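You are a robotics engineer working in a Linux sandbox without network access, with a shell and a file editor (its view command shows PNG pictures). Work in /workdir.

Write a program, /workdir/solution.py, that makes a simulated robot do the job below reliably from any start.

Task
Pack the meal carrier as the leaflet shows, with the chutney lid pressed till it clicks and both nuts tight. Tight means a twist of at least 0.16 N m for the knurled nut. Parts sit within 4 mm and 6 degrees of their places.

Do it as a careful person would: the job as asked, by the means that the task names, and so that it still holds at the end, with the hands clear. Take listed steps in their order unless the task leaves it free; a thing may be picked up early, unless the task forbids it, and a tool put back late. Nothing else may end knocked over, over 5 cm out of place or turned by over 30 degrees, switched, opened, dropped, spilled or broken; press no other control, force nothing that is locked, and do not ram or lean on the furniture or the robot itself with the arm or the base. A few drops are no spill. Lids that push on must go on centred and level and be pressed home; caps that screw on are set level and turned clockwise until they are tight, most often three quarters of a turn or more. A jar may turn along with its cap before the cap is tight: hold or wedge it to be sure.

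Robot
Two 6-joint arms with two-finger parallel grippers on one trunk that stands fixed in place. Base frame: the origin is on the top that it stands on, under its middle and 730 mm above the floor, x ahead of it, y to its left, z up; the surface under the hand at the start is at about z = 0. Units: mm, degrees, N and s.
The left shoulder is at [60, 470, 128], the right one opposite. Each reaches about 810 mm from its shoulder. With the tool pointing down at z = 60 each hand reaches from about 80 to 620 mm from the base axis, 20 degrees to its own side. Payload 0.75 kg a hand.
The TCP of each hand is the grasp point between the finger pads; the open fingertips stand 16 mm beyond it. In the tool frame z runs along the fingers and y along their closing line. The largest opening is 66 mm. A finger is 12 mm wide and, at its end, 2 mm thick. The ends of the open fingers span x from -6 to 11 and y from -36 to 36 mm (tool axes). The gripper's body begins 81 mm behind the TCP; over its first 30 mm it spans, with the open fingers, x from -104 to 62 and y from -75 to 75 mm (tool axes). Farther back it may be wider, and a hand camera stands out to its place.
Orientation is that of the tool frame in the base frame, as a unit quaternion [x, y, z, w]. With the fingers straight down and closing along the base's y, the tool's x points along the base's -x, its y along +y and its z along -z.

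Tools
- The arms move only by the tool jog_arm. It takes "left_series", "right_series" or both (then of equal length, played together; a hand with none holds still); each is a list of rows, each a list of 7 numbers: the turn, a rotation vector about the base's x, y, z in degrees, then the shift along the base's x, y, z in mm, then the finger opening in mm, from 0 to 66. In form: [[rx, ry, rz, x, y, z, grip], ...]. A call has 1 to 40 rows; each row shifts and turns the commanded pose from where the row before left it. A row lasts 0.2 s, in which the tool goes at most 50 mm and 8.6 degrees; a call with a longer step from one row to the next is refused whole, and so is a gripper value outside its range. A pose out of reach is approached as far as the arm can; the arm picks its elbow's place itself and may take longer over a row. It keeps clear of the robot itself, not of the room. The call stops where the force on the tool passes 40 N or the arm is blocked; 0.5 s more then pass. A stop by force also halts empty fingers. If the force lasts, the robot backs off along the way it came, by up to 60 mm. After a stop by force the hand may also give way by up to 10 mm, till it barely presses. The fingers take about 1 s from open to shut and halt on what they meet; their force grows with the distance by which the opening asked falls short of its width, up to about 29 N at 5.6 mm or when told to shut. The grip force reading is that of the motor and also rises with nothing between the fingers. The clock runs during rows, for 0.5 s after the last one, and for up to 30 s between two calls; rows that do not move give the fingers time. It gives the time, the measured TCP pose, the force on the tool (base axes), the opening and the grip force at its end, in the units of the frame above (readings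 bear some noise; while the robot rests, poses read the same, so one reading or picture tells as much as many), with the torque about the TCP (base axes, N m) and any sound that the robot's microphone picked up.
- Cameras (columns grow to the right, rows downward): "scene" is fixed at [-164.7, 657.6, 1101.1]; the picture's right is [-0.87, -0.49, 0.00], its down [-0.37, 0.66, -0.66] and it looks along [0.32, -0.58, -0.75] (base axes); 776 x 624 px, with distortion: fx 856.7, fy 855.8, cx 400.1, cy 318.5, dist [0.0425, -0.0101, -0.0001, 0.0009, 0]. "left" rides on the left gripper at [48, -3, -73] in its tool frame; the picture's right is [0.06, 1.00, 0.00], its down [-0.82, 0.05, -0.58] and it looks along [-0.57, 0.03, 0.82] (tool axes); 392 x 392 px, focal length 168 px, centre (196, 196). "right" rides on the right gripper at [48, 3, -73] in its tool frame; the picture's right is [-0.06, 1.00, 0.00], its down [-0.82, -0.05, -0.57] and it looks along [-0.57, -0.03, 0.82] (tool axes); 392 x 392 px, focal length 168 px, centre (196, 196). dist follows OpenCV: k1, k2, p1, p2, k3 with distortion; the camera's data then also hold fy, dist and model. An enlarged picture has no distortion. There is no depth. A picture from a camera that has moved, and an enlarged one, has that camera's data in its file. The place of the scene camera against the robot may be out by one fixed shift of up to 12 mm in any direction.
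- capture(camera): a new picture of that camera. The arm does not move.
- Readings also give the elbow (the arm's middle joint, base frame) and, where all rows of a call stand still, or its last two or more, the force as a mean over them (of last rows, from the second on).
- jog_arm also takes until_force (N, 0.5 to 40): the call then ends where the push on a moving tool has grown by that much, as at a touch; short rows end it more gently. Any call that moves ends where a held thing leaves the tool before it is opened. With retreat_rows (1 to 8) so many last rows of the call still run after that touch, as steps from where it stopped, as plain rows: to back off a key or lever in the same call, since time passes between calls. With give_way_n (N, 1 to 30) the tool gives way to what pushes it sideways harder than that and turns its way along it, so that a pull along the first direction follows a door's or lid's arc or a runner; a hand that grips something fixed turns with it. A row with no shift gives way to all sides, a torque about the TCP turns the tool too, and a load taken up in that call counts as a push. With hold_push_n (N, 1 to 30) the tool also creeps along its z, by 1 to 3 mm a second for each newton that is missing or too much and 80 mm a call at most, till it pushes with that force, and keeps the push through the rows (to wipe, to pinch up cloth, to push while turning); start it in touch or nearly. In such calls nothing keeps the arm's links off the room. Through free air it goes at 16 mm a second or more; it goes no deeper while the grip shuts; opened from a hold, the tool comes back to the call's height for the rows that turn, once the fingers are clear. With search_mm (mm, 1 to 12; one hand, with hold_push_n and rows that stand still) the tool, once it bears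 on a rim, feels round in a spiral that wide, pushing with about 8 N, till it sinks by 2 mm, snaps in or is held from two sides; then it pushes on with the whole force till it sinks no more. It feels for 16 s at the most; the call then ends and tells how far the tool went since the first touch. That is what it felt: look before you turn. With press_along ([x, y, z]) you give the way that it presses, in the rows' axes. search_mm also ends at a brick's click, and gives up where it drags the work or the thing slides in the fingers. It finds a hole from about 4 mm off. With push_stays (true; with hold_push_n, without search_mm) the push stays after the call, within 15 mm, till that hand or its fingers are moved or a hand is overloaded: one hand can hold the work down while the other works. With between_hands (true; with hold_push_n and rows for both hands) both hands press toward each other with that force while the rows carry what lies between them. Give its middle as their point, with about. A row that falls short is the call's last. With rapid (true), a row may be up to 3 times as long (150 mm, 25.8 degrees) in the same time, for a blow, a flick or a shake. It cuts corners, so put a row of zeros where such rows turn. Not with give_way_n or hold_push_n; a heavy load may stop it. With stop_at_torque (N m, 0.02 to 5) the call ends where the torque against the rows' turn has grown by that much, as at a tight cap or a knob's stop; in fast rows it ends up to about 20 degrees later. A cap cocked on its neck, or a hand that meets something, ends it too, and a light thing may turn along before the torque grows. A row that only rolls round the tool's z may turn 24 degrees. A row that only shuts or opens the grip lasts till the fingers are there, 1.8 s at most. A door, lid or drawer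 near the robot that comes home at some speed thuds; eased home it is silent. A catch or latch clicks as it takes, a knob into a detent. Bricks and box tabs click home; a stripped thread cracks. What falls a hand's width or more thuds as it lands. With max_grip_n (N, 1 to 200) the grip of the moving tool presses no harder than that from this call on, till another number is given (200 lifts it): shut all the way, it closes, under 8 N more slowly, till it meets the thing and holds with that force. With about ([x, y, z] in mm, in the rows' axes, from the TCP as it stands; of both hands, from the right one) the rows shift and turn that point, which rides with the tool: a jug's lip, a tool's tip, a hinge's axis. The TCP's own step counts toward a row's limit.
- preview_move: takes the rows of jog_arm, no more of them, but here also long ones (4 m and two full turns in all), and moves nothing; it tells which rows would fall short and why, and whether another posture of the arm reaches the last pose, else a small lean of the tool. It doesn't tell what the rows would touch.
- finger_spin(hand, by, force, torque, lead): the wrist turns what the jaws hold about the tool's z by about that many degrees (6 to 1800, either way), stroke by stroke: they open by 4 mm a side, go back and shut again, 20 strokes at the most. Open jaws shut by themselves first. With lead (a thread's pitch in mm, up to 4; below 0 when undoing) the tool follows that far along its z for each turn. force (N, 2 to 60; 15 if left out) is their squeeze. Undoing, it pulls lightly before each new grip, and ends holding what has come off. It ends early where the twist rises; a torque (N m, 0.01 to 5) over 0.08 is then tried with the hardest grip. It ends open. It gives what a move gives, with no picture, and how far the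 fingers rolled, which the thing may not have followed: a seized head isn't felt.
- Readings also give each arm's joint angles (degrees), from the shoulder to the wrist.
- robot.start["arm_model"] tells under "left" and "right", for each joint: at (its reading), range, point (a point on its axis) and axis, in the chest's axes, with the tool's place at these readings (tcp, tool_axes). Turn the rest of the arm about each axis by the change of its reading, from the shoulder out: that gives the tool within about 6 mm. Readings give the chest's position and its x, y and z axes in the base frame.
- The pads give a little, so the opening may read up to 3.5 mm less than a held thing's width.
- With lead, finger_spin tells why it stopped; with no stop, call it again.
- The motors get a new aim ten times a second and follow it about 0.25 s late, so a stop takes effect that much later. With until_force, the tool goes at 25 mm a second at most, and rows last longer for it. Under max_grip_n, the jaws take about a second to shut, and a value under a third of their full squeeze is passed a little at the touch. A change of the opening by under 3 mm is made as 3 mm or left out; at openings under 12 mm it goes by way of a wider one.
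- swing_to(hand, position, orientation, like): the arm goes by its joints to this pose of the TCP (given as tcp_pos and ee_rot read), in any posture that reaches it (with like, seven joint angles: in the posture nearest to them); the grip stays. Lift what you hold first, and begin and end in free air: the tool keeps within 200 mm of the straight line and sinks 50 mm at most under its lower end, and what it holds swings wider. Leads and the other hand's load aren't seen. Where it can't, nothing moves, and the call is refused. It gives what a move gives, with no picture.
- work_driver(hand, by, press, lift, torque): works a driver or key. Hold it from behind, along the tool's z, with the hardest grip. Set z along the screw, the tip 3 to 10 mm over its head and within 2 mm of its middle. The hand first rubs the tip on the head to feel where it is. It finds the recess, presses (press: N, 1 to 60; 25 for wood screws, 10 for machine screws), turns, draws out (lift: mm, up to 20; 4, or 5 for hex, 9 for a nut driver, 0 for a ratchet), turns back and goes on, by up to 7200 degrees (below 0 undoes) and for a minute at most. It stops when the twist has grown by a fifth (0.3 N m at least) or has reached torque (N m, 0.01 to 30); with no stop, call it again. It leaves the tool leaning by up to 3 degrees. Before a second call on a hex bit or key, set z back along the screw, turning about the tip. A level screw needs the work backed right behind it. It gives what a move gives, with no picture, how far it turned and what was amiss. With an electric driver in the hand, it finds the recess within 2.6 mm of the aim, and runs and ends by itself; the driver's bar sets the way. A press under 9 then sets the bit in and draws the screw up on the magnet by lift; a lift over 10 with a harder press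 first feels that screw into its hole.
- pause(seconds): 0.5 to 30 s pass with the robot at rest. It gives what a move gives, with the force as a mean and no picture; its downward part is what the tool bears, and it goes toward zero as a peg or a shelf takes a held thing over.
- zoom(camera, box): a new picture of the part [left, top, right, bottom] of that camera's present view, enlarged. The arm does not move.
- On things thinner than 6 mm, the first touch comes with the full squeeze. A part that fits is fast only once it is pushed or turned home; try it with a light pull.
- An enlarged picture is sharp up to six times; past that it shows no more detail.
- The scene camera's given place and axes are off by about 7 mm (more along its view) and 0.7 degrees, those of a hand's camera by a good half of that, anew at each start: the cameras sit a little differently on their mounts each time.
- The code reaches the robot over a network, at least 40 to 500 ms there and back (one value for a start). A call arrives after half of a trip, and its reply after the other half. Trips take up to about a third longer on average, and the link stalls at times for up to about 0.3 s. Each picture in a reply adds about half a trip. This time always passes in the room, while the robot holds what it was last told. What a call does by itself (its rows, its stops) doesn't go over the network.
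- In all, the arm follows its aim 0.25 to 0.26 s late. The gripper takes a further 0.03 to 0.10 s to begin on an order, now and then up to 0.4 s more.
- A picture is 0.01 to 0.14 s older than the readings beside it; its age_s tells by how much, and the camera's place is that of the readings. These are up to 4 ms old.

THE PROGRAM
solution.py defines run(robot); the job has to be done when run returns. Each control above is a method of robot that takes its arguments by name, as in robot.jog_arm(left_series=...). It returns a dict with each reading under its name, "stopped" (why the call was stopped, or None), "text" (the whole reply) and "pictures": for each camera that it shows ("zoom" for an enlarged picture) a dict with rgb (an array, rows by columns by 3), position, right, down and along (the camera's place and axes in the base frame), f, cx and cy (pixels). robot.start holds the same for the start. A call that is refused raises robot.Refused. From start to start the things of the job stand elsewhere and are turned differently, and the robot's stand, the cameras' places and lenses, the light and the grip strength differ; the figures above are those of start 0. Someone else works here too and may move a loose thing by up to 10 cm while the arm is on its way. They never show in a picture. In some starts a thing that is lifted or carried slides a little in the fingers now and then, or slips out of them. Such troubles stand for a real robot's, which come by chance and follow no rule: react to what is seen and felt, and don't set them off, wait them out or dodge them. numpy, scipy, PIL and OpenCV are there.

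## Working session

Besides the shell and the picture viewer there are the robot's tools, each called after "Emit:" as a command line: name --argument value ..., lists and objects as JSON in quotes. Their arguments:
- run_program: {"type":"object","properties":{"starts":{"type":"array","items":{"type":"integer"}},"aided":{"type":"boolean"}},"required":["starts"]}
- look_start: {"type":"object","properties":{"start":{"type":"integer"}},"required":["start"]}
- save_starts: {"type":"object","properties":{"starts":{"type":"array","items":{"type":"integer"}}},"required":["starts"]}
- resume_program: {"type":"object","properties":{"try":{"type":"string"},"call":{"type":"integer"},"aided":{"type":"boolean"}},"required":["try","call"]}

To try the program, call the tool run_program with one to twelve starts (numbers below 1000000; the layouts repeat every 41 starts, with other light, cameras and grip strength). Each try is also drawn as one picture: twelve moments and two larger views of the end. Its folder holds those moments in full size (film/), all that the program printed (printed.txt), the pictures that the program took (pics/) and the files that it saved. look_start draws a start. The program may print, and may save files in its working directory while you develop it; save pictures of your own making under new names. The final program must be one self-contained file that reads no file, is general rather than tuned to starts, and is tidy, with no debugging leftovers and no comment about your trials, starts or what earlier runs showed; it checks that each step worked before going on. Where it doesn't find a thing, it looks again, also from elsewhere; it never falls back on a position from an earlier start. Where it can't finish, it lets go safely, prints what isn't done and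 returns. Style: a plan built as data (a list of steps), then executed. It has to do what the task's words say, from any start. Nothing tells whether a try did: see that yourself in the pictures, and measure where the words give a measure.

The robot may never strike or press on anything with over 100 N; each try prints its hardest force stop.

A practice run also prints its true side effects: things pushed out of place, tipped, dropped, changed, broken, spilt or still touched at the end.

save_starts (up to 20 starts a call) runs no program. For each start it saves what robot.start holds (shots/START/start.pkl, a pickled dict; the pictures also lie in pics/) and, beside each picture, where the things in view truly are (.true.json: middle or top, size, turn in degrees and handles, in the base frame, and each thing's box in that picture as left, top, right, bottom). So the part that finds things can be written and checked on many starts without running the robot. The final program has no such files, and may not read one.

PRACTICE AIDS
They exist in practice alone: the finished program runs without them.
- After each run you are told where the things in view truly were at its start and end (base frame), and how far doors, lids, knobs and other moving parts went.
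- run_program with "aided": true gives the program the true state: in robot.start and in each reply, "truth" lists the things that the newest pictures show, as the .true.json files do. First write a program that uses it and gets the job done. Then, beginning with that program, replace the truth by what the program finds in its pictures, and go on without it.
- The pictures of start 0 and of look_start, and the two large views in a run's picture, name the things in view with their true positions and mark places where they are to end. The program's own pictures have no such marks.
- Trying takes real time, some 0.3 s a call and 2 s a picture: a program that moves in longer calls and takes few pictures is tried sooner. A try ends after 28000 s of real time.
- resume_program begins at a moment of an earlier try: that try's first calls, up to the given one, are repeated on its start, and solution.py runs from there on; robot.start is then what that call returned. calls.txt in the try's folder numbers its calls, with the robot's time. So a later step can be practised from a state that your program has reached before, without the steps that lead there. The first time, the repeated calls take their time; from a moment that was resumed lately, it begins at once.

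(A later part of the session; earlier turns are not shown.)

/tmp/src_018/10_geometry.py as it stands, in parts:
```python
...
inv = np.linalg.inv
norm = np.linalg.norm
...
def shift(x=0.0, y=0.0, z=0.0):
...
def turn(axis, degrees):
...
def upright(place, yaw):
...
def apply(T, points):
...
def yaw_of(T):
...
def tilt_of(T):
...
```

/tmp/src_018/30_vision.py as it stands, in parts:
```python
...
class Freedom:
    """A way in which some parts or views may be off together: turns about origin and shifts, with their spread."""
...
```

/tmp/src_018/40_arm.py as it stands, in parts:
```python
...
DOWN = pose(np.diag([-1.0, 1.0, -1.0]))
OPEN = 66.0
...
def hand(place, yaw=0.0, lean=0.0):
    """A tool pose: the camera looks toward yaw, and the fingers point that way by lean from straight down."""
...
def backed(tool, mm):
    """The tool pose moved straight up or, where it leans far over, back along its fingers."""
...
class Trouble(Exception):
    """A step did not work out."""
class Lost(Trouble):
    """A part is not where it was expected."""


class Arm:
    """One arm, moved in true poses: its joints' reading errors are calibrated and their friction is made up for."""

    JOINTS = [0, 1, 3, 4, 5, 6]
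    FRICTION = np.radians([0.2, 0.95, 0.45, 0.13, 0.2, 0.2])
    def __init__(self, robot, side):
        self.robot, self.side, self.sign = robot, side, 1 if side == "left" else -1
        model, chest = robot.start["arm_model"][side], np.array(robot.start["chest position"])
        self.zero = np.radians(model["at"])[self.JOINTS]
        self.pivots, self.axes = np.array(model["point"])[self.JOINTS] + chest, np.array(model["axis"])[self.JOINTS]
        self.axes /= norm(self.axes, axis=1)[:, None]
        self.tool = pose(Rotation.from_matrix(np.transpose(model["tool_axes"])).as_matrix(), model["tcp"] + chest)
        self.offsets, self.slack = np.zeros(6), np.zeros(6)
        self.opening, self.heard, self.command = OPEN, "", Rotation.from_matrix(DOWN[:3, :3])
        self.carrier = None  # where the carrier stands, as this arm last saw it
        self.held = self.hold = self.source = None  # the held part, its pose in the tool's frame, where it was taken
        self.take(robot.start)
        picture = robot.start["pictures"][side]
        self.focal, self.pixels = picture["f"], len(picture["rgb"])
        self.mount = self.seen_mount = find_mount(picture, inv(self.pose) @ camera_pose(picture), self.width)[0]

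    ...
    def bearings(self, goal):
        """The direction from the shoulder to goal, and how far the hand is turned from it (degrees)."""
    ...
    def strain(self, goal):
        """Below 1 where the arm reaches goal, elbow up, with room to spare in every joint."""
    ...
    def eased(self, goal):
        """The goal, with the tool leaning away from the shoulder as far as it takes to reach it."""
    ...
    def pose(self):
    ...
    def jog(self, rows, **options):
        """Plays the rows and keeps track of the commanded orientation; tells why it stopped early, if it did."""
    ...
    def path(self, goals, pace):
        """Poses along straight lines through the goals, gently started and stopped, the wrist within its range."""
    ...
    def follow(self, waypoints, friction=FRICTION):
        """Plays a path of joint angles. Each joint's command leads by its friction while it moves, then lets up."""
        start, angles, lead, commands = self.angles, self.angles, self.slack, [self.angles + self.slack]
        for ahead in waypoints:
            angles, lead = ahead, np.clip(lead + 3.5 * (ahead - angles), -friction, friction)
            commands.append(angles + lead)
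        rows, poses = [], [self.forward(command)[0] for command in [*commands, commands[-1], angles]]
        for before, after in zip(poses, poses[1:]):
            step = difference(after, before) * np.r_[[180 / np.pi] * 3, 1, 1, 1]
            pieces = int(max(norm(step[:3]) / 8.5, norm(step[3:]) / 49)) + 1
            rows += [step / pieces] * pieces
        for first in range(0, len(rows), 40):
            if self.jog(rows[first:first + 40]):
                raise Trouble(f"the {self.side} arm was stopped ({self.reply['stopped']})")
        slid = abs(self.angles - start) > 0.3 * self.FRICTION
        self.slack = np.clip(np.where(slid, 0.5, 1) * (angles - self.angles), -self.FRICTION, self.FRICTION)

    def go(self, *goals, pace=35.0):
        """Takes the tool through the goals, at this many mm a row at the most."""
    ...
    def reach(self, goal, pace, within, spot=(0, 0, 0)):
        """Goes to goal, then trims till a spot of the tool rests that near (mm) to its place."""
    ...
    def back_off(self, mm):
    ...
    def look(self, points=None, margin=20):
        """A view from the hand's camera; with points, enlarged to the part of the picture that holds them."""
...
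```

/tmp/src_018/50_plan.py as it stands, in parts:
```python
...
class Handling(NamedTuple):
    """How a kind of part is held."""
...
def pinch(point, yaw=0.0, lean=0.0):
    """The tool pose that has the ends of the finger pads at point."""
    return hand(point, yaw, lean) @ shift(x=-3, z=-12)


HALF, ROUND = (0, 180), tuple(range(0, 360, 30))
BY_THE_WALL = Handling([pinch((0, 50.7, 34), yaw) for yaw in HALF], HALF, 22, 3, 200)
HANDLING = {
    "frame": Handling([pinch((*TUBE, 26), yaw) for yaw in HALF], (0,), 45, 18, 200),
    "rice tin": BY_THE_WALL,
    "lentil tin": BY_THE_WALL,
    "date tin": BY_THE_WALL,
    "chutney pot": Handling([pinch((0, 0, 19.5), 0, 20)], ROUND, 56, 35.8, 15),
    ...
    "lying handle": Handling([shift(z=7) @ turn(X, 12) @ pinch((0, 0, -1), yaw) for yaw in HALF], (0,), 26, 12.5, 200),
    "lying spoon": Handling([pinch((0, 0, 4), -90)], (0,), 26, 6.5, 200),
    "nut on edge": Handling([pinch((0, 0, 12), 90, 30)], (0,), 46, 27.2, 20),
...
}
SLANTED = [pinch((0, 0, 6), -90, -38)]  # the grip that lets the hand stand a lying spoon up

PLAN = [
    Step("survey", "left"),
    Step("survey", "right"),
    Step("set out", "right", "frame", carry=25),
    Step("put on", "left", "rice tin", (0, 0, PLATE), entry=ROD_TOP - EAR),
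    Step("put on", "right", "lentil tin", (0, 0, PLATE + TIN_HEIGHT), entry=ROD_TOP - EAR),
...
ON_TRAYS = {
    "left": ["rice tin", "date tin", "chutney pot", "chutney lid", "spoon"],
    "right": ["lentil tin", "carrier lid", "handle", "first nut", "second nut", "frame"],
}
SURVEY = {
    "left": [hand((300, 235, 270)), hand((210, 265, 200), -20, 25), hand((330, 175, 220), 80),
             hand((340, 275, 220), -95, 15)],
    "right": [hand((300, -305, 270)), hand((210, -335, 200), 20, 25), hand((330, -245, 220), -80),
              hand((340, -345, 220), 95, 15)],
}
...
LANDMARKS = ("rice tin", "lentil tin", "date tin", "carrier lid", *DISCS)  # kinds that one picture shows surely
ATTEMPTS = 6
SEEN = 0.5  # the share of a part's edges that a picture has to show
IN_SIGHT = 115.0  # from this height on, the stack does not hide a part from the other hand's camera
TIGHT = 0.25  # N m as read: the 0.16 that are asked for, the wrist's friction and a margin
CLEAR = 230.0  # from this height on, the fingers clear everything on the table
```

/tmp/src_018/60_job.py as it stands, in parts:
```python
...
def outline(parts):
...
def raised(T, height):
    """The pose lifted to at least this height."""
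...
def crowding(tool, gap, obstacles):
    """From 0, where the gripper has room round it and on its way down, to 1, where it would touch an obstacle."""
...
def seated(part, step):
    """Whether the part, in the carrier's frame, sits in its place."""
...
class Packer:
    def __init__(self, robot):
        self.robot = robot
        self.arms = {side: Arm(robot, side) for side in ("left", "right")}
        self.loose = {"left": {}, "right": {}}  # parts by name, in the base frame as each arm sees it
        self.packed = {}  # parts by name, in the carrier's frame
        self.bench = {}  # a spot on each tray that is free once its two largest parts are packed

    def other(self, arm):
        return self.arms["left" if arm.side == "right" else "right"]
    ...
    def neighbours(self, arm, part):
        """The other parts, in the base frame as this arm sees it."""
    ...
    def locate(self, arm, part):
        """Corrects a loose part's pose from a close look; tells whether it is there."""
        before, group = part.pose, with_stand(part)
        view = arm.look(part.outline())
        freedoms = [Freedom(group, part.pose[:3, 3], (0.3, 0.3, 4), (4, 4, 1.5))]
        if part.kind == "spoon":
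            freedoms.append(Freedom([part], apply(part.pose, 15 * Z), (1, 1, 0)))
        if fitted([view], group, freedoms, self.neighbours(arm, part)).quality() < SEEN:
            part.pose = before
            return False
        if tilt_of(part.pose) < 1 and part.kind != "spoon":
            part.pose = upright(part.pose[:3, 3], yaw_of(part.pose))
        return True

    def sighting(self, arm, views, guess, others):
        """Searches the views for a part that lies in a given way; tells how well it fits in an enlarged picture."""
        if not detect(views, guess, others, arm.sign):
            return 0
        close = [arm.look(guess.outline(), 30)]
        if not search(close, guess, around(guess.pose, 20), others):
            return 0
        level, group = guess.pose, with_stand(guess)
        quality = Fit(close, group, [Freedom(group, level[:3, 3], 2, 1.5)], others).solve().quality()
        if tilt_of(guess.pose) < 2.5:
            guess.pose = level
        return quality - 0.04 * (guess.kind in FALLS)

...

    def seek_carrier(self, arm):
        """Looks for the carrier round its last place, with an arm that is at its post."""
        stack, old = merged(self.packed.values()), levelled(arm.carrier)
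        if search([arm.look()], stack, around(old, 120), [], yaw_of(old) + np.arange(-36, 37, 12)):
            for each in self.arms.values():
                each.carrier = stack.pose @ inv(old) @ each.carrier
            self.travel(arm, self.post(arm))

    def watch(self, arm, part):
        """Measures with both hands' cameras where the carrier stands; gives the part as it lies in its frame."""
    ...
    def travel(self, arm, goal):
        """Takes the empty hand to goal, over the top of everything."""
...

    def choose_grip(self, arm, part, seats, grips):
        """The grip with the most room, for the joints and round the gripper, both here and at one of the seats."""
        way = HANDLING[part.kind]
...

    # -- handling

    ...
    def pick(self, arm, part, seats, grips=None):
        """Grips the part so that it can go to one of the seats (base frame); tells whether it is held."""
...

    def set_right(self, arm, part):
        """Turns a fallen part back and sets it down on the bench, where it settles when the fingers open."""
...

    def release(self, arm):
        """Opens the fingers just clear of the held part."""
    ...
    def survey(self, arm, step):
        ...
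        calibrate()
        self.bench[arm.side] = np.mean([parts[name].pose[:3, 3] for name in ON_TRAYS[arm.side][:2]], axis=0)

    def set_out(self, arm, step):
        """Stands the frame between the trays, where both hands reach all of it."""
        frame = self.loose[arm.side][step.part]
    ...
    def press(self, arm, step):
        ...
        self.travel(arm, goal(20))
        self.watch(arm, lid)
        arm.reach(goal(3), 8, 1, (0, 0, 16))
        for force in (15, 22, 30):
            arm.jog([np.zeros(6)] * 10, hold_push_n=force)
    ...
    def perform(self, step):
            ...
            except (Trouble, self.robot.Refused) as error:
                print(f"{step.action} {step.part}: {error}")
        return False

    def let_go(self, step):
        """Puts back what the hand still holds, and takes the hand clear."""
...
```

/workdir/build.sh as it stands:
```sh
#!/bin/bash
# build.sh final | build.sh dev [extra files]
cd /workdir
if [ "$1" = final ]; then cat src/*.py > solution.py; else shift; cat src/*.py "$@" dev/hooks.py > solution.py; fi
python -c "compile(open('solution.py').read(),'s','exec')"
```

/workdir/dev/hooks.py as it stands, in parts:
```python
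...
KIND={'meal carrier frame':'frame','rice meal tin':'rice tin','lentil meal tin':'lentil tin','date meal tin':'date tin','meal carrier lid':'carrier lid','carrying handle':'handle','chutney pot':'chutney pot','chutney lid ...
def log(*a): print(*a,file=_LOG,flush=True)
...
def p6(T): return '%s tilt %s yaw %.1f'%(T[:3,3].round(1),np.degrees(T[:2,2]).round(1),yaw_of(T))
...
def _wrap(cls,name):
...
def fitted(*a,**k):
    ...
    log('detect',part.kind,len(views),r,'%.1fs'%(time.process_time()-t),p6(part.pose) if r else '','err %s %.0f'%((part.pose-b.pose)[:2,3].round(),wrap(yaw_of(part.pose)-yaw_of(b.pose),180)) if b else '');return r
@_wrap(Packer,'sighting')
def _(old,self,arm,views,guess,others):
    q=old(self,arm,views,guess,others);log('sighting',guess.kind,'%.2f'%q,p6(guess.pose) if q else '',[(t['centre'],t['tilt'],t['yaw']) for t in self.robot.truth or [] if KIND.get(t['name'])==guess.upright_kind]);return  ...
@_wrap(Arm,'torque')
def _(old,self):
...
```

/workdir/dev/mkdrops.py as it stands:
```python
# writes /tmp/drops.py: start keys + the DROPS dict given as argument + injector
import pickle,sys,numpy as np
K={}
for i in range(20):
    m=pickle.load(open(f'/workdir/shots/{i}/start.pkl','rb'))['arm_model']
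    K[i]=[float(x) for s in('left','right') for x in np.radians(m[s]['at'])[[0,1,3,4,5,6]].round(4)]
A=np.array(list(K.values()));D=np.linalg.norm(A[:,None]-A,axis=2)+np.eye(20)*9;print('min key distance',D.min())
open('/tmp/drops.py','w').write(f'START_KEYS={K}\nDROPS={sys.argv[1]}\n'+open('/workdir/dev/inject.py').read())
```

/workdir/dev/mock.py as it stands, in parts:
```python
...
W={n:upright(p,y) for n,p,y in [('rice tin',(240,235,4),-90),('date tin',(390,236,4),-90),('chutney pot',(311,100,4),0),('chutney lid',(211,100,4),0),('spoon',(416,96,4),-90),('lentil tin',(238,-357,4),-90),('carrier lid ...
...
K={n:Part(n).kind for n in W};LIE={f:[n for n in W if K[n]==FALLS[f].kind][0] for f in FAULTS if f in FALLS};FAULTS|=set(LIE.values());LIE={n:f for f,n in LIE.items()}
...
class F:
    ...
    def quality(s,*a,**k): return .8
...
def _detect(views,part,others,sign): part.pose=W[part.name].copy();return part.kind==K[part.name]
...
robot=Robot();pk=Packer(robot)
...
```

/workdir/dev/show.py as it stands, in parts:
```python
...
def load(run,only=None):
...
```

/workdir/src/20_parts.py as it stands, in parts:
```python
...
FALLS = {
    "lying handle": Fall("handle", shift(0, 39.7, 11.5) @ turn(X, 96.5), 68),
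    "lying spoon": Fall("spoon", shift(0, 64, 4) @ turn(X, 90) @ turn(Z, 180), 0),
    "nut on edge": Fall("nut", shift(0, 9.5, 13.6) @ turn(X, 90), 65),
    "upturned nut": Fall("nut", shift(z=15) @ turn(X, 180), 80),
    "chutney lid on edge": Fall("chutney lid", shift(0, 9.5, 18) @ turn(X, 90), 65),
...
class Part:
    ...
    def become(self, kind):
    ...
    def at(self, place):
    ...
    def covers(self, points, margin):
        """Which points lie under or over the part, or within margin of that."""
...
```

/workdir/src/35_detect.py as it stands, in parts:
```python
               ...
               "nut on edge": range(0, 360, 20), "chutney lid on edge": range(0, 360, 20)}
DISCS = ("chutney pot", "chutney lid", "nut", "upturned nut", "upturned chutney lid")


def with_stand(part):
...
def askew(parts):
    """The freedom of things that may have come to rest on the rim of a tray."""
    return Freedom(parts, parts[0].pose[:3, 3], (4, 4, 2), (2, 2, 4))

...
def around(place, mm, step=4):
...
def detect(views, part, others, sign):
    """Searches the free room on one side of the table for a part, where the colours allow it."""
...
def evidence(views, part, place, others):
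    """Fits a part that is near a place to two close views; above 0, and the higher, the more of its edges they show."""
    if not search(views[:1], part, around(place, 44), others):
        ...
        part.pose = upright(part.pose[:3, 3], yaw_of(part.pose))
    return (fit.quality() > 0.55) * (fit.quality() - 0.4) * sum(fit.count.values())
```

```bash
cd /workdir && python - <<'E'
def sub(f,a,b,n=1):
    s=open(f).read();assert s.count(a)==n,(f,a,s.count(a));open(f,'w').write(s.replace(a,b))
def between(f,a,b,new):
    s=open(f).read();i=s.index(a);j=s.index(b,i);open(f,'w').write(s[:i]+new+s[j:])
J='src/60_job.py'
sub('src/35_detect.py','''    return (fit.quality() > 0.55) * (fit.quality() - 0.4) * sum(fit.count.values())''','''    return (fit.quality() - SEEN) * sum(fit.count.values())''')
sub('src/35_detect.py','''"""Fits a part that is near a place to two close views; above 0, and the higher, the more of its edges they show."""''','''"""Fits a part that is near a place to two close views; the more of its edges they show, the higher."""''')
sub('src/35_detect.py','''Freedom(parts, parts[0].pose[:3, 3], (4, 4, 2), (2, 2, 4))''','''Freedom(parts, parts[0].pose[:3, 3], (6, 6, 2), (2, 2, 4))''')
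sub('src/50_plan.py','''SEEN = 0.5  # the share of a part's edges that a picture has to show
''','')
sub('src/35_detect.py','''DISCS = ("chutney pot", "chutney lid", "nut", "upturned nut", "upturned chutney lid")
''','''DISCS = ("chutney pot", "chutney lid", "nut", "upturned nut", "upturned chutney lid")
SEEN = 0.5  # the share of a part's edges that a picture has to show
''')
between(J,'    def sighting(','    def seek_carrier(','''    def inspect(self, arm, part, place, kinds):
        """Looks closely, from two sides, whether the part is near this place and which way up it lies."""
        views, others = [], self.neighbours(arm, part)
        for aside in (0, 100):
            spot = shift(y=aside * arm.sign) @ raised(place, CLEAR)
            self.travel(arm, arm.eased(hand(spot[:3, 3], arm.bearings(spot)[0])))
            views.append(arm.look(around(place, 50, 50)))
        guesses = [Part(part.name, kind=kind) for kind in kinds]
        scores = [evidence(views, guess, place, others) for guess in guesses]
        if max(scores) > 15:
            best = guesses[np.argmax(scores)]
            part.become(best.kind)
            part.pose = best.pose
        return max(scores) > 15

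    def seek(self, arm, part):
        """Looks for a part that is not where it was, upright or fallen, from there and from elsewhere."""
        arm.opening, views, others = OPEN, [], self.neighbours(arm, part)
        kinds = [part.upright_kind] + [kind for kind, fall in FALLS.items() if fall.kind == part.upright_kind]
        for post in [arm.eased(raised(arm.pose, CLEAR)), *SURVEY[arm.side]]:
            self.travel(arm, post)
            views.append(arm.look())
            for guess in [Part(part.name, kind=kind) for kind in kinds]:
                if detect(views[-2:], guess, others, arm.sign) and self.inspect(arm, part, guess.pose, kinds):
                    return
        raise Trouble(f"the {part.name} was not found")

''')
sub(J,'''        if part.kind == "spoon":
            freedoms.append(Freedom([part], apply(part.pose, 15 * Z), (1, 1, 0)))
        if fitted([view], group, freedoms, self.neighbours(arm, part)).quality() < SEEN:
''','''        if part.kind == "spoon":
            freedoms.append(Freedom([part], apply(part.pose, 15 * Z), (1, 1, 0)))
        if fitted([view], group, freedoms, self.neighbours(arm, part)).quality() < SEEN - 0.1 * (part.kind in FALLS):
''')
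between(J,'    def choose_grip(','    # -- handling','''    def obstacles(self, arm, part):
        """Points on all that the gripper has to keep clear of when it takes the part."""
        return outline(self.neighbours(arm, part) + [self.stand] * (part.kind != "spoon" and arm.side == "left"))

    def choose_grip(self, arm, part, seats, grips):
        """The grip with the most room, for the joints and round the gripper, both here and at one of the seats."""
        way, obstacles, options = HANDLING[part.kind], self.obstacles(arm, part), []
        for grip in grips:
            at_seat = min(arm.effort(seat @ grip) for seat in seats)
            for turned in [part.pose @ turn(Z, degrees) for degrees in way.turns]:
                crowded = crowding(turned @ grip, way.gap, obstacles)
                if crowded < TOUCHING:
                    effort = max(arm.effort(turned @ grip), arm.effort(backed(turned @ grip, 60)))
                    options.append((effort + crowded + at_seat, turned, grip))
        if not options:
            raise Cramped(f"there is no room to take the {part.name}")
        _, part.pose, grip = min(options, key=lambda option: option[0])
        return grip

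''')
between(J,'    def set_right(','    def release(','''    def to_bench(self, arm, part, roll, grips=None):
        """Takes a part to the bench, rolling a fallen one back so that it settles when the fingers open."""
        tipped, obstacles = turn(X, -roll), self.obstacles(arm, part)
        if norm(obstacles[:, :2] - self.bench[arm.side][:2], axis=1).min() < 50:
            raise Trouble(f"there is no room to set the {part.name} down")
        tipped = shift(z=-part.at(tipped).outline()[:, 2].min()) @ tipped
        ends = [upright(self.bench[arm.side], yaw) @ tipped for yaw in ROUND]
        if part.kind == "lying spoon":
            ends = [end for end in ends if arm.strain(backed(end @ SLANTED, 60)) < 0.95]
        if arm.held or self.pick(arm, part, ends, grips):
            goals = [end @ inv(arm.hold) for end in ends]
            goal = min(goals, key=lambda each: arm.effort(each) + crowding(each, OPEN, obstacles))
            arm.go(raised(arm.pose, 130), raised(goal, 130), shift(z=15) @ goal, pace=15)
            arm.reach(shift(z=1) @ goal, 5, 3)
            self.release(arm)
            arm.grip(min(arm.opening + 25, OPEN))
            arm.back_off(50)

    def fetch(self, arm, part, seats):
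        """Picks the part up for one of the seats; one that has fallen or is hard to get at goes by the bench."""
        for _ in range(6):
            fall = FALLS.get(part.kind)
            try:
                if not fall:
                    if arm.held or self.pick(arm, part, seats):
                        return
                elif arm.held or fall.kind != "spoon" or norm(part.pose[:3, 3] - self.bench[arm.side]) > 25:
                    self.to_bench(arm, part, fall.roll)
                elif self.pick(arm, part, [seat @ inv(fall.pose) for seat in seats], [SLANTED]):
                    arm.hold = arm.hold @ fall.pose
                    return part.become(fall.kind)
            except Cramped:
                self.to_bench(arm, part, 0, leaning(HANDLING[part.kind].grips))
            self.seek(arm, part)
        raise Trouble(f"the {part.name} could not be picked up")

''')
sub(J,'''        self.bench = {}  # a spot on each tray that is free once its two largest parts are packed
''','''        self.bench = {}  # a spot on each tray that is free once its two largest parts are packed
        self.stand = None  # the spoon's stand on the left tray
''')
sub(J,'''        self.bench[arm.side] = np.mean([parts[name].pose[:3, 3] for name in ON_TRAYS[arm.side][:2]], axis=0)
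''','''        self.bench[arm.side] = np.mean([parts[name].pose[:3, 3] for name in ON_TRAYS[arm.side][:2]], axis=0)
        if "spoon" in parts:
            self.stand = Part("spoon stand", parts["spoon"].pose)
''')
sub(J,'''        self.watch(arm, lid)
        arm.reach(goal(3), 8, 1, (0, 0, 16))
''','''        if not seated(self.watch(arm, lid), step):
            raise Trouble(f"the {step.part} does not sit on its pot")
        arm.reach(goal(3), 8, 1, (0, 0, 16))
''')
sub(J,'''                print(f"{step.action} {step.part}: {error}")
''','''                print(f"{step.action} {step.part}: {error}")
            if arm.knocks > 2:
                break
''')
A='src/40_arm.py'
sub(A,'''    """A part is not where it was expected."""

''','''    """A part is not where it was expected."""


class Cramped(Trouble):
    """The gripper has no room to take a part."""

''')
sub(A,'''        self.opening, self.heard, self.command = OPEN, "", Rotation.from_matrix(DOWN[:3, :3])
''','''        self.opening, self.command = OPEN, Rotation.from_matrix(DOWN[:3, :3])
        self.heard, self.knocks = "", 0
''')
sub(A,'''            if self.jog(rows[first:first + 40]):
''','''            if self.jog(rows[first:first + 40]):
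                self.knocks += "force" in self.reply["stopped"]
''')
P='src/50_plan.py'
sub(P,'''    return hand(point, yaw, lean) @ shift(x=-3, z=-12)

''','''    return hand(point, yaw, lean) @ shift(x=-3, z=-12)


def leaning(grips):
    """The same pinches, with the hand leaning out of the way of something tall."""
    return [pinch(apply(grip, (3, 0, 12)), yaw_of(grip) + half, lean)
            for grip in grips for half in HALF for lean in (-38, 0, 42)]

''')
sub(P,'''Handling([pinch((0, 0, 4), -90)], (0,), 26, 6.5, 200)''','''Handling([pinch((0, y, 4), yaw) for y in (0, 40) for yaw in (-90, 90)], (0,), 22, 6.5, 200)''')
sub(P,'''SLANTED = [pinch((0, 0, 6), -90, -38)]''','''SLANTED = pinch((0, 0, 6), -90, -38)''')
sub(P,'''ATTEMPTS = 6
''','''ATTEMPTS = 6
TOUCHING = 0.7  # the crowding at which a grip is ruled out
''')
sub('dev/hooks.py','''@_wrap(Packer,'sighting')
def _(old,self,arm,views,guess,others):
    q=old(self,arm,views,guess,others);log('sighting',guess.kind,'%.2f'%q,p6(guess.pose) if q else '',[(t['centre'],t['tilt'],t['yaw']) for t in self.robot.truth or [] if KIND.get(t['name'])==guess.upright_kind]);return q
''','''_evidence=evidence
def evidence(views,guess,place,others):
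    q=_evidence(views,guess,place,others);log('evidence',guess.kind,'%.0f'%q,p6(guess.pose) if q else '',[(t['centre'],t['tilt'],t['yaw']) for t in views[0].truth or [] if KIND.get(t['name'])==guess.upright_kind]);return q
@_wrap(Packer,'choose_grip')
def _(old,self,arm,part,seats,grips):
    try: g=old(self,arm,part,seats,grips)
    except Cramped: log('CRAMPED',part.kind);raise
    log('grip',part.kind,p6(part.pose@g),'crowding %.2f effort %.2f'%(crowding(part.pose@g,HANDLING[part.kind].gap,self.obstacles(arm,part)),arm.effort(part.pose@g)));return g
''')
E
python /tmp/ev.py; cat dev/mock.py | cut -c1-250
```

```text
018_start16 (233, 237) up | chutney lid 132 [282. 163.  -1.] tilt 0 | chutney lid on edge 0  | upturned chutney lid 210 [282. 163.   4.] tilt 0
018_start16 (237, 239) up | chutney lid 229 [284. 163.   1.] tilt 0 | chutney lid on edge 0  | upturned chutney lid 343 [284. 163.   6.] tilt 0
018_start16 (209, 213) ok | chutney lid 191 [234.  94.   5.] tilt 0 | chutney lid on edge 0  | upturned chutney lid 127 [234.  94.  10.] tilt 0
018_start3 (495, 499) up | nut 93 [ 266. -298.    1.] tilt 0 | nut on edge 0  | upturned nut 165 [ 266. -298.    5.] tilt 0
018_start3 (499, 495) up | nut 99 [ 267. -297.    1.] tilt 0 | nut on edge 0  | upturned nut 162 [ 267. -297.    5.] tilt 0
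018_start3 (474, 476) ok | nut 120 [ 242. -227.    4.] tilt 0 | nut on edge 24 [ 216. -180.   11.] tilt 10 | upturned nut 71 [ 242. -227.    8.] tilt 0
018_start13 (350, 346) tilted | nut 67 [ 240. -102.    1.] tilt 10 | nut on edge -2 [261. -67.   1.] tilt 3 | upturned nut 140 [ 241. -102.    4.] tilt 12
018_start13 (355, 358) tilted | nut 74 [ 242. -101.    0.] tilt 9 | nut on edge 12 [255. -70.   3.] tilt 8 | upturned nut 133 [ 241. -101.    4.] tilt 12
018_start6 (648, 655) lying | spoon 0  | lying spoon 18 [460. 141.   5.] tilt 6
018_start6 (659, 651) lying | spoon 0  | lying spoon 8 [457. 137.   2.] tilt 9
018_start6 (664, 659) lying | spoon -38 [426. 111.   2.] tilt 0 | lying spoon 35 [454. 139.   9.] tilt 21
018_start6 (668, 671) none | spoon -8 [152. -19.   3.] tilt 0 | lying spoon -3 [171.  -1.   6.] tilt 5
018_start0 (572, 575) lying | spoon -0 [421. 103.   6.] tilt 0 | lying spoon 42 [405.  66.   4.] tilt 12
018_start0 (556, 559) ok | spoon 100 [421. 103.   6.] tilt 0 | lying spoon 0 
018_start0 (590, 594) none | spoon 0  | lying spoon 9 [164. 281.   6.] tilt 6
# smoke test of the control flow: ideal kinematics, no pictures
import sys,pickle,os,glob,json
os.makedirs('/tmp/mock',exist_ok=True);os.chdir('/tmp/mock')
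G={}
for f in sorted(glob.glob('/workdir/src/*.py')): exec(compile(open(f).read(),f,'exec'),G)
globals().update(G)
START=pickle.load(open('/workdir/shots/0/start.pkl','rb'))
FAULTS=set(sys.argv[1:])
W={n:upright(p,y) for n,p,y in [('rice tin',(240,235,4),-90),('date tin',(390,236,4),-90),('chutney pot',(311,100,4),0),('chutney lid',(211,100,4),0),('spoon',(416,96,4),-90),('lentil tin',(238,-357,4),-90),('carrier lid',(372,-356,4),-90),('handle',
SEAT={s.part:s.seat for s in PLAN[::-1] if s.action=='put on'}
K={n:Part(n).kind for n in W};LIE={f:[n for n in W if K[n]==FALLS[f].kind][0] for f in FAULTS if f in FALLS};FAULTS|=set(LIE.values());LIE={n:f for f,n in LIE.items()}
class Robot:
    class Refused(Exception): pass
    def __init__(s):
        s.start=START;s.r=dict(START,stopped=None,text='');s.t=0;s.held={};s.n=0;s.tq=0
        s.T={h:pose(Rotation.from_quat(START[h+'_ee_rot']).as_matrix(),START[h+'_tcp_pos']) for h in('left','right')}
    def out(s,h,stop=None,text=''):
        a=ARMS[h];q=np.degrees(a.solve(s.T[h],a.angles));s.n+=1
        s.r=dict(s.r,stopped=stop,text=text,clock=s.t,pictures={});s.r.update({h+'_tcp_pos':s.T[h][:3,3].round(1).tolist(),h+'_ee_rot':Rotation.from_matrix(s.T[h][:3,:3]).as_quat().tolist(),h+'_joint angles':np.insert(q,2,0).tolist(),h+'_ft_torque':[
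    def swing_to(s,hand,position,orientation,like): json.dumps([position,orientation,like]);return s.out(hand)
    def jog_arm(s,left_series=None,right_series=None,**o):
        json.dumps([left_series,right_series,o]);h='left' if left_series else 'right';rows=left_series or right_series;assert 1<=len(rows)<=40
        for r in rows:
            assert norm(r[3:6])<=50 and norm(r[:3])<=24 and 0<=r[6]<=66,r;s.t+=.2
            if r[6]==0 and h not in s.held:
                c=[n for n in W if min(norm((W[n]@turn(Z,d)@g)[:3,3]-s.T[h][:3,3]) for g in HANDLING[K[n]].grips+SLANTED*(K[n]=='lying spoon') for d in HANDLING[K[n]].turns)<6]
                if c and K[c[0]]=='lying spoon' and tilt_of(s.T[h])<170: W['spoon']=W['spoon']@FALLS['lying spoon'].pose;K['spoon']='spoon'
                if c: s.held[h]=c[0],inv(s.T[h])@W[c[0]]
            if r[6]>0 and h in s.held:
                n,_=s.held.pop(h);s.tq=0
                if K[n] in FALLS:
                    print('released',K[n],'tilt',tilt_of(W[n]@FALLS[K[n]].pose),'low',Part(n,W[n],K[n]).outline()[:,2].min(),'gripper low',apply(s.T[h],gripper_points(46))[:,2].min(),'strain',ARMS[h].strain(s.T[h]))
                    K[n]=K[n][9:]+' on edge' if 'upturned' in K[n] else K[n] if n=='spoon' else FALLS[K[n]].kind;W[n]=upright((*W[n][:2,3],4),yaw_of(W[n]))
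                elif n in SEAT and W[n][2,3]>W['frame'][2,3]+SEAT[n][2]-5 and 'nut' not in n or 'nut' in n and W[n][2,3]>155.5 and n not in THREAD: W[n][2,3]=SEAT[n][2];THREAD.add(n)
            s.r[h+'_gripper_width']=HANDLING[K[s.held[h][0]]].width if h in s.held else r[6]
            s.T[h]=twist(np.r_[np.radians(r[:3]),r[3:6]],s.T[h][:3,3])@s.T[h]
            a=ARMS[h];q=np.degrees(a.solve(s.T[h],np.radians(QS[h][-1]) if QS[h] else a.angles))
            if QS[h] and abs(q-QS[h][-1])[:5].max()>MAXSTEP[0]: MAXSTEP[:]=abs(q-QS[h][-1])[:5].max().round(),h,s.n,q.round()
            QS[h].append(q)
            if h in s.held:
                n,H=s.held[h]
                if 'nut' in n and n in THREAD:
                    W[n][2,3]+=r[2]/360;s.tq=max(0,(152.3-W[n][2,3])*3.6)
                    if s.tq>o.get('stop_at_torque',9): return s.out(h,'torque')
                else: W[n]=s.T[h]@H
                if n in FAULTS and W[n][2,3]>22: FAULTS.discard(n);K[n]=LIE.get(n,K[n]);W[n]=upright(W[n][:3,3],yaw_of(W[n])+YAW*(n in LIE));s.held.pop(h);W[n][2,3]=4*(n!='frame');s.r[h+'_gripper_width']=0;return s.out(h,'left the tool')
        return s.out(h,None,'heard: snap' if 'hold_push_n' in o else '')
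QS={'left':[],'right':[]};MAXSTEP=[0];YAW=float(os.environ.get('YAW',0));THREAD=set();ARMS={}
_i=Arm.__init__
def init(s,r,side): _i(s,r,side);ARMS[side]=s
Arm.__init__=init
class V:
    def __init__(s,a): s.pose=a.pose@a.mount;s.eye=s.pose[:3,3];s.base=s.pose
class F:
    def __init__(s,*a): pass
    def refine(s): return s
    solve=refine
    def quality(s,*a,**k): return .8
Arm.look=lambda s,*a:V(s);Arm.calibrate=lambda *a:None;Fingers.mask=lambda *a:None
def _detect(views,part,others,sign): part.pose=W[part.name].copy();return part.kind==K[part.name]
def _measure(a,b,stack,part,pads,leeway):
    for v in(a,b): v.pose=inv(levelled(W['frame'])@shift(z=-W['frame'][2,3]))@v.base
    part.pose=inv(W['frame']@shift(z=-W['frame'][2,3]))@W[part.name] if pads is None else part.pose
    if 'stuck' in FAULTS and part.name=='lentil tin': part.pose=shift(z=30)@part.pose
    return F()
robot=Robot();pk=Packer(robot)
G.update(search=lambda *a:True,Fit=F,fitted=lambda *a:F(),detect=_detect,measure=_measure,Packer=lambda r:pk)
G['run'](robot);print('calls',robot.n,'time',round(robot.t))
for n in W: print(n,(inv(W['frame'])@W[n])[:3,3].round(1),end='; ')
print();print('joint extremes',np.array(QS['left']).min(0).round(),np.array(QS['left']).max(0).round(),np.array(QS['right']).min(0).round(),np.array(QS['right']).max(0).round(),'max step',MAXSTEP)
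```

```bash
cd /workdir && sed -i 's/if max(scores) > 15:/if max(scores) > 30:/; s/return max(scores) > 15/return max(scores) > 30/' src/60_job.py && python - <<'E'
s=open('dev/mock.py').read()
s=s.replace("HANDLING[K[n]].grips+SLANTED*(K[n]=='lying spoon')","HANDLING[K[n]].grips+leaning(HANDLING[K[n]].grips)+[SLANTED]*(K[n]=='lying spoon')")
s=s.replace("G.update(search=","G.update(evidence=lambda v,p,pl,o:100*_detect(v,p,o,1),search=")
s=s.replace("W[n]=upright(W[n][:3,3],yaw_of(W[n])+YAW*(n in LIE));","W[n]=upright(eval(os.environ['AT']) if 'AT' in os.environ else W[n][:3,3],yaw_of(W[n])+YAW*(n in LIE));")
s=s.replace("if K[n] in FALLS:\n","if K[n] in FALLS and tilt_of(W[n])<30 and n!='spoon': print('relocated',K[n],W[n][:3,3])\n                elif K[n] in FALLS:\n")
open('dev/mock.py','w').write(s)
E
cat > /tmp/crowd.py <<'E'
import sys;sys.path.insert(0,'/workdir/dev')
from lib import *
rng=np.random.default_rng(0);res={}
def P(d):
    out={}
    for n,e in d.items(): out[n]=Part(n);out[n].__dict__.update({k:v for k,v in e.items() if k!='shapes'});out[n].become(out[n].kind)
    return out
for d in sorted(glob.glob('runs/01[78]*')):
    S=pickle.load(open(d+'/states.pkl','rb'))
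    for i,st in S.items():
        step=PLAN[i]
        if step.action not in('put on','set out'): continue
        pk=Packer.__new__(Packer);pk.arms={};pk.__dict__.update(st['rest'])
        for s,e in st['arms'].items(): a=pk.arms[s]=Arm.__new__(Arm);a.__dict__.update(e)
        pk.loose={s:P(e) for s,e in st['loose'].items()};pk.packed=P(st['packed']);pk.stand=Part('spoon stand',P(S[2]['loose']['left'])['spoon'].pose)
        arm=pk.arms[step.side];part=pk.loose[step.side][step.part];way=HANDLING[part.kind];ob=pk.obstacles(arm,part);T0=part.pose
        def best(T,grips): return min(crowding(T@turn(Z,t)@g,way.gap,ob) for g in grips for t in way.turns)
        seats=[arm.carrier@raised(upright(step.seat,t),max(step.carry,IN_SIGHT)) for t in step.turns] if i>2 else [upright((225,-40,0),180)]
        try: g=pk.choose_grip(arm,part,seats,way.grips);c=crowding(part.pose@g,way.gap,ob)
        except Cramped: c=9
        r=res.setdefault(step.part,dict(n=[],s=[],l=[]));r['n'].append(c)
        k=0
        for _ in range(60):
            a=rng.random()*6.28;T=shift(*(rng.uniform(50,100)*np.array([np.cos(a),np.sin(a)])))@T0;pts=part.at(T).outline()
            if any(o.covers(pts,5).any() for o in pk.neighbours(arm,part)) or pts[:,0].max()>520: continue
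            r['s'].append(best(T,way.grips));r['l'].append(best(T,leaning(way.grips)) if r['s'][-1]>=TOUCHING else 0);k+=1
            if k>4: break
for n,r in res.items(): print(n,'normal max',np.max(r['n']).round(2),'mean',np.mean(r['n']).round(2),'| shoved',len(r['s']),'cramped',np.mean(np.array(r['s'])>=TOUCHING).round(2),'even leaning',np.mean(np.array(r['l'])>=TOUCHING).round(2))
E
timeout 560 python /tmp/crowd.py
```

```text
frame normal max 0 mean 0.0 | shoved 95 cramped 0.0 even leaning 0.0
rice tin normal max 0 mean 0.0 | shoved 95 cramped 0.0 even leaning 0.0
lentil tin normal max 0 mean 0.0 | shoved 95 cramped 0.0 even leaning 0.0
date tin normal max 0 mean 0.0 | shoved 95 cramped 0.0 even leaning 0.0
chutney pot normal max 0 mean 0.0 | shoved 95 cramped 0.0 even leaning 0.0
chutney lid normal max 0 mean 0.0 | shoved 95 cramped 0.13 even leaning 0.0
carrier lid normal max 0 mean 0.0 | shoved 90 cramped 0.0 even leaning 0.0
handle normal max 0 mean 0.0 | shoved 90 cramped 0.0 even leaning 0.0
first nut normal max 0 mean 0.0 | shoved 85 cramped 0.05 even leaning 0.0
second nut normal max 0 mean 0.0 | shoved 80 cramped 0.08 even leaning 0.0
spoon normal max 0 mean 0.0 | shoved 75 cramped 0.0 even leaning 0.0
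```

```bash
cd /workdir && (python dev/mock.py | cut -c1-200 | head -3; AT="(239,-108,4)" python dev/mock.py "upturned nut" | cut -c1-200; YAW=77 python dev/mock.py "lying spoon" "lying handle" | cut -c1-200) 2>&1
```

```text
The meal carrier is packed.
calls 300 time 535
rice tin [-0.  -0.1  8. ]; date tin [-0. -0. 92.]; chutney pot [ 0.1  0.  96. ]; chutney lid [ -0.3  -1.4 118. ]; spoon [ -0. -72.   8.]; lentil tin [ 0. -0. 50.]; carrier lid [0.00e+00 1.00e-01 1.34e
put on first nut: the right arm was stopped (left the tool)
released upturned nut tilt 99.999999796853 low 4.994427065418938 gripper low 13.345237704435133 strain 0.7328571088181912
released nut on edge tilt 25.000276844249754 low 5.004231900980265 gripper low 10.007980634660356 strain 0.7227687765381265
The meal carrier is packed.
calls 335 time 604
rice tin [-0.  -0.1  8. ]; date tin [-0. -0. 92.]; chutney pot [ 0.1  0.  96. ]; chutney lid [ -0.3  -1.4 118. ]; spoon [ -0. -72.   8.]; lentil tin [ 0. -0. 50.]; carrier lid [0.00e+00 1.00e-01 1.34e
joint extremes [  27.  -33.   37.  -26.   49. -110.] [ 78.  36. 129.  28. 108. 128.] [   3.  -46.   46.  -17.   10. -125.] [ 78.  41. 157.  94. 106. 138.] max step [np.float64(10.0), 'left', 0, array(
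put on handle: the right arm was stopped (left the tool)
released lying handle tilt 28.50000000898103 low 5.050043479547988 gripper low 21.884774238642198 strain 0.7638147803507519
put on spoon: the left arm was stopped (left the tool)
released lying spoon tilt 89.99970515838592 low 4.951985042409273 gripper low 4.803113314693306 strain 0.7535927546203889
The meal carrier is packed.
calls 346 time 617
rice tin [-0.  -0.1  8. ]; date tin [-0. -0. 92.]; chutney pot [ 0.1  0.  96. ]; chutney lid [ -0.3  -1.4 118. ]; spoon [ -0. -72.   8.]; lentil tin [ 0. -0. 50.]; carrier lid [0.00e+00 1.00e-01 1.34e
joint extremes [  27.  -33.   37.  -26.   24. -114.] [ 78.  38. 129.  93. 113. 128.] [   3.  -46.   46.  -47.   48. -111.] [ 78.  41. 136.  33. 108. 138.] max step [np.float64(11.0), 'left', 345, arra
```

```bash
cd /workdir && python - <<'E'
s=open('dev/inject.py').read()
s=s.replace("    else:\n        r=14","""    elif spec[0]=='place':
        if not self.pick(arm,part,[part.pose],[pinch((0,0,9.5),0,40)]): raise Trouble('inject pick failed')
        xy=arm.carrier[:2,3]+spec[1:];P=lambda z:pinch((*xy,z),np.degrees(np.arctan2(-spec[2],-spec[1])),40)
        arm.go(shift(z=45)@arm.pose,backed(P(20),70),P(20),pace=15);arm.reach(P(11),5,2);arm.grip(50);arm.back_off(70)
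    else:
        r=14""")
open('dev/inject.py','w').write(s)
E
python dev/mkdrops.py "{1:{'chutney lid':('over',),'spoon':('drop',(1,0,0),2,80,-60,-25)},2:{'first nut':('over',),'spoon':('drop',(0,1,0),2,110,-120,-45)},4:{'chutney lid':('place',-45,80),'spoon':('drop',(1,0,0),-10,50,-30,40)},5:{'second nut':('place',10,-88),'spoon':('drop',(0,1,0),-3,60,-90,90)},7:{'first nut':('drop',(1,0,0),3,150,-10,30),'spoon':('drop',(1,0,0),0.1,110,-150,-50)},8:{'handle':('drop',(1,0,0),3,175,-120,150),'spoon':('drop',(1,0,0),0.1,45,-10,0)},9:{'chutney lid':('drop',(1,0,0),4,150,0,-30),'second nut':('drop',(0,1,0),4,150,-20,50)},10:{'rice tin':('drop',(1,0,0),3,110,-30,-20),'date tin':('drop',(0,1,0),3,170,-130,-30),'chutney pot':('drop',(0,1,0),2,170,-20,-30)},12:{'lentil tin':('drop',(1,0,0),3,170,0,60),'carrier lid':('drop',(0,1,0),3,175,-50,170)}}" && ./build.sh dev /tmp/drops.py && grep -c "" solution.py
```

```text
min key distance 0.09080870002373133
1752
```

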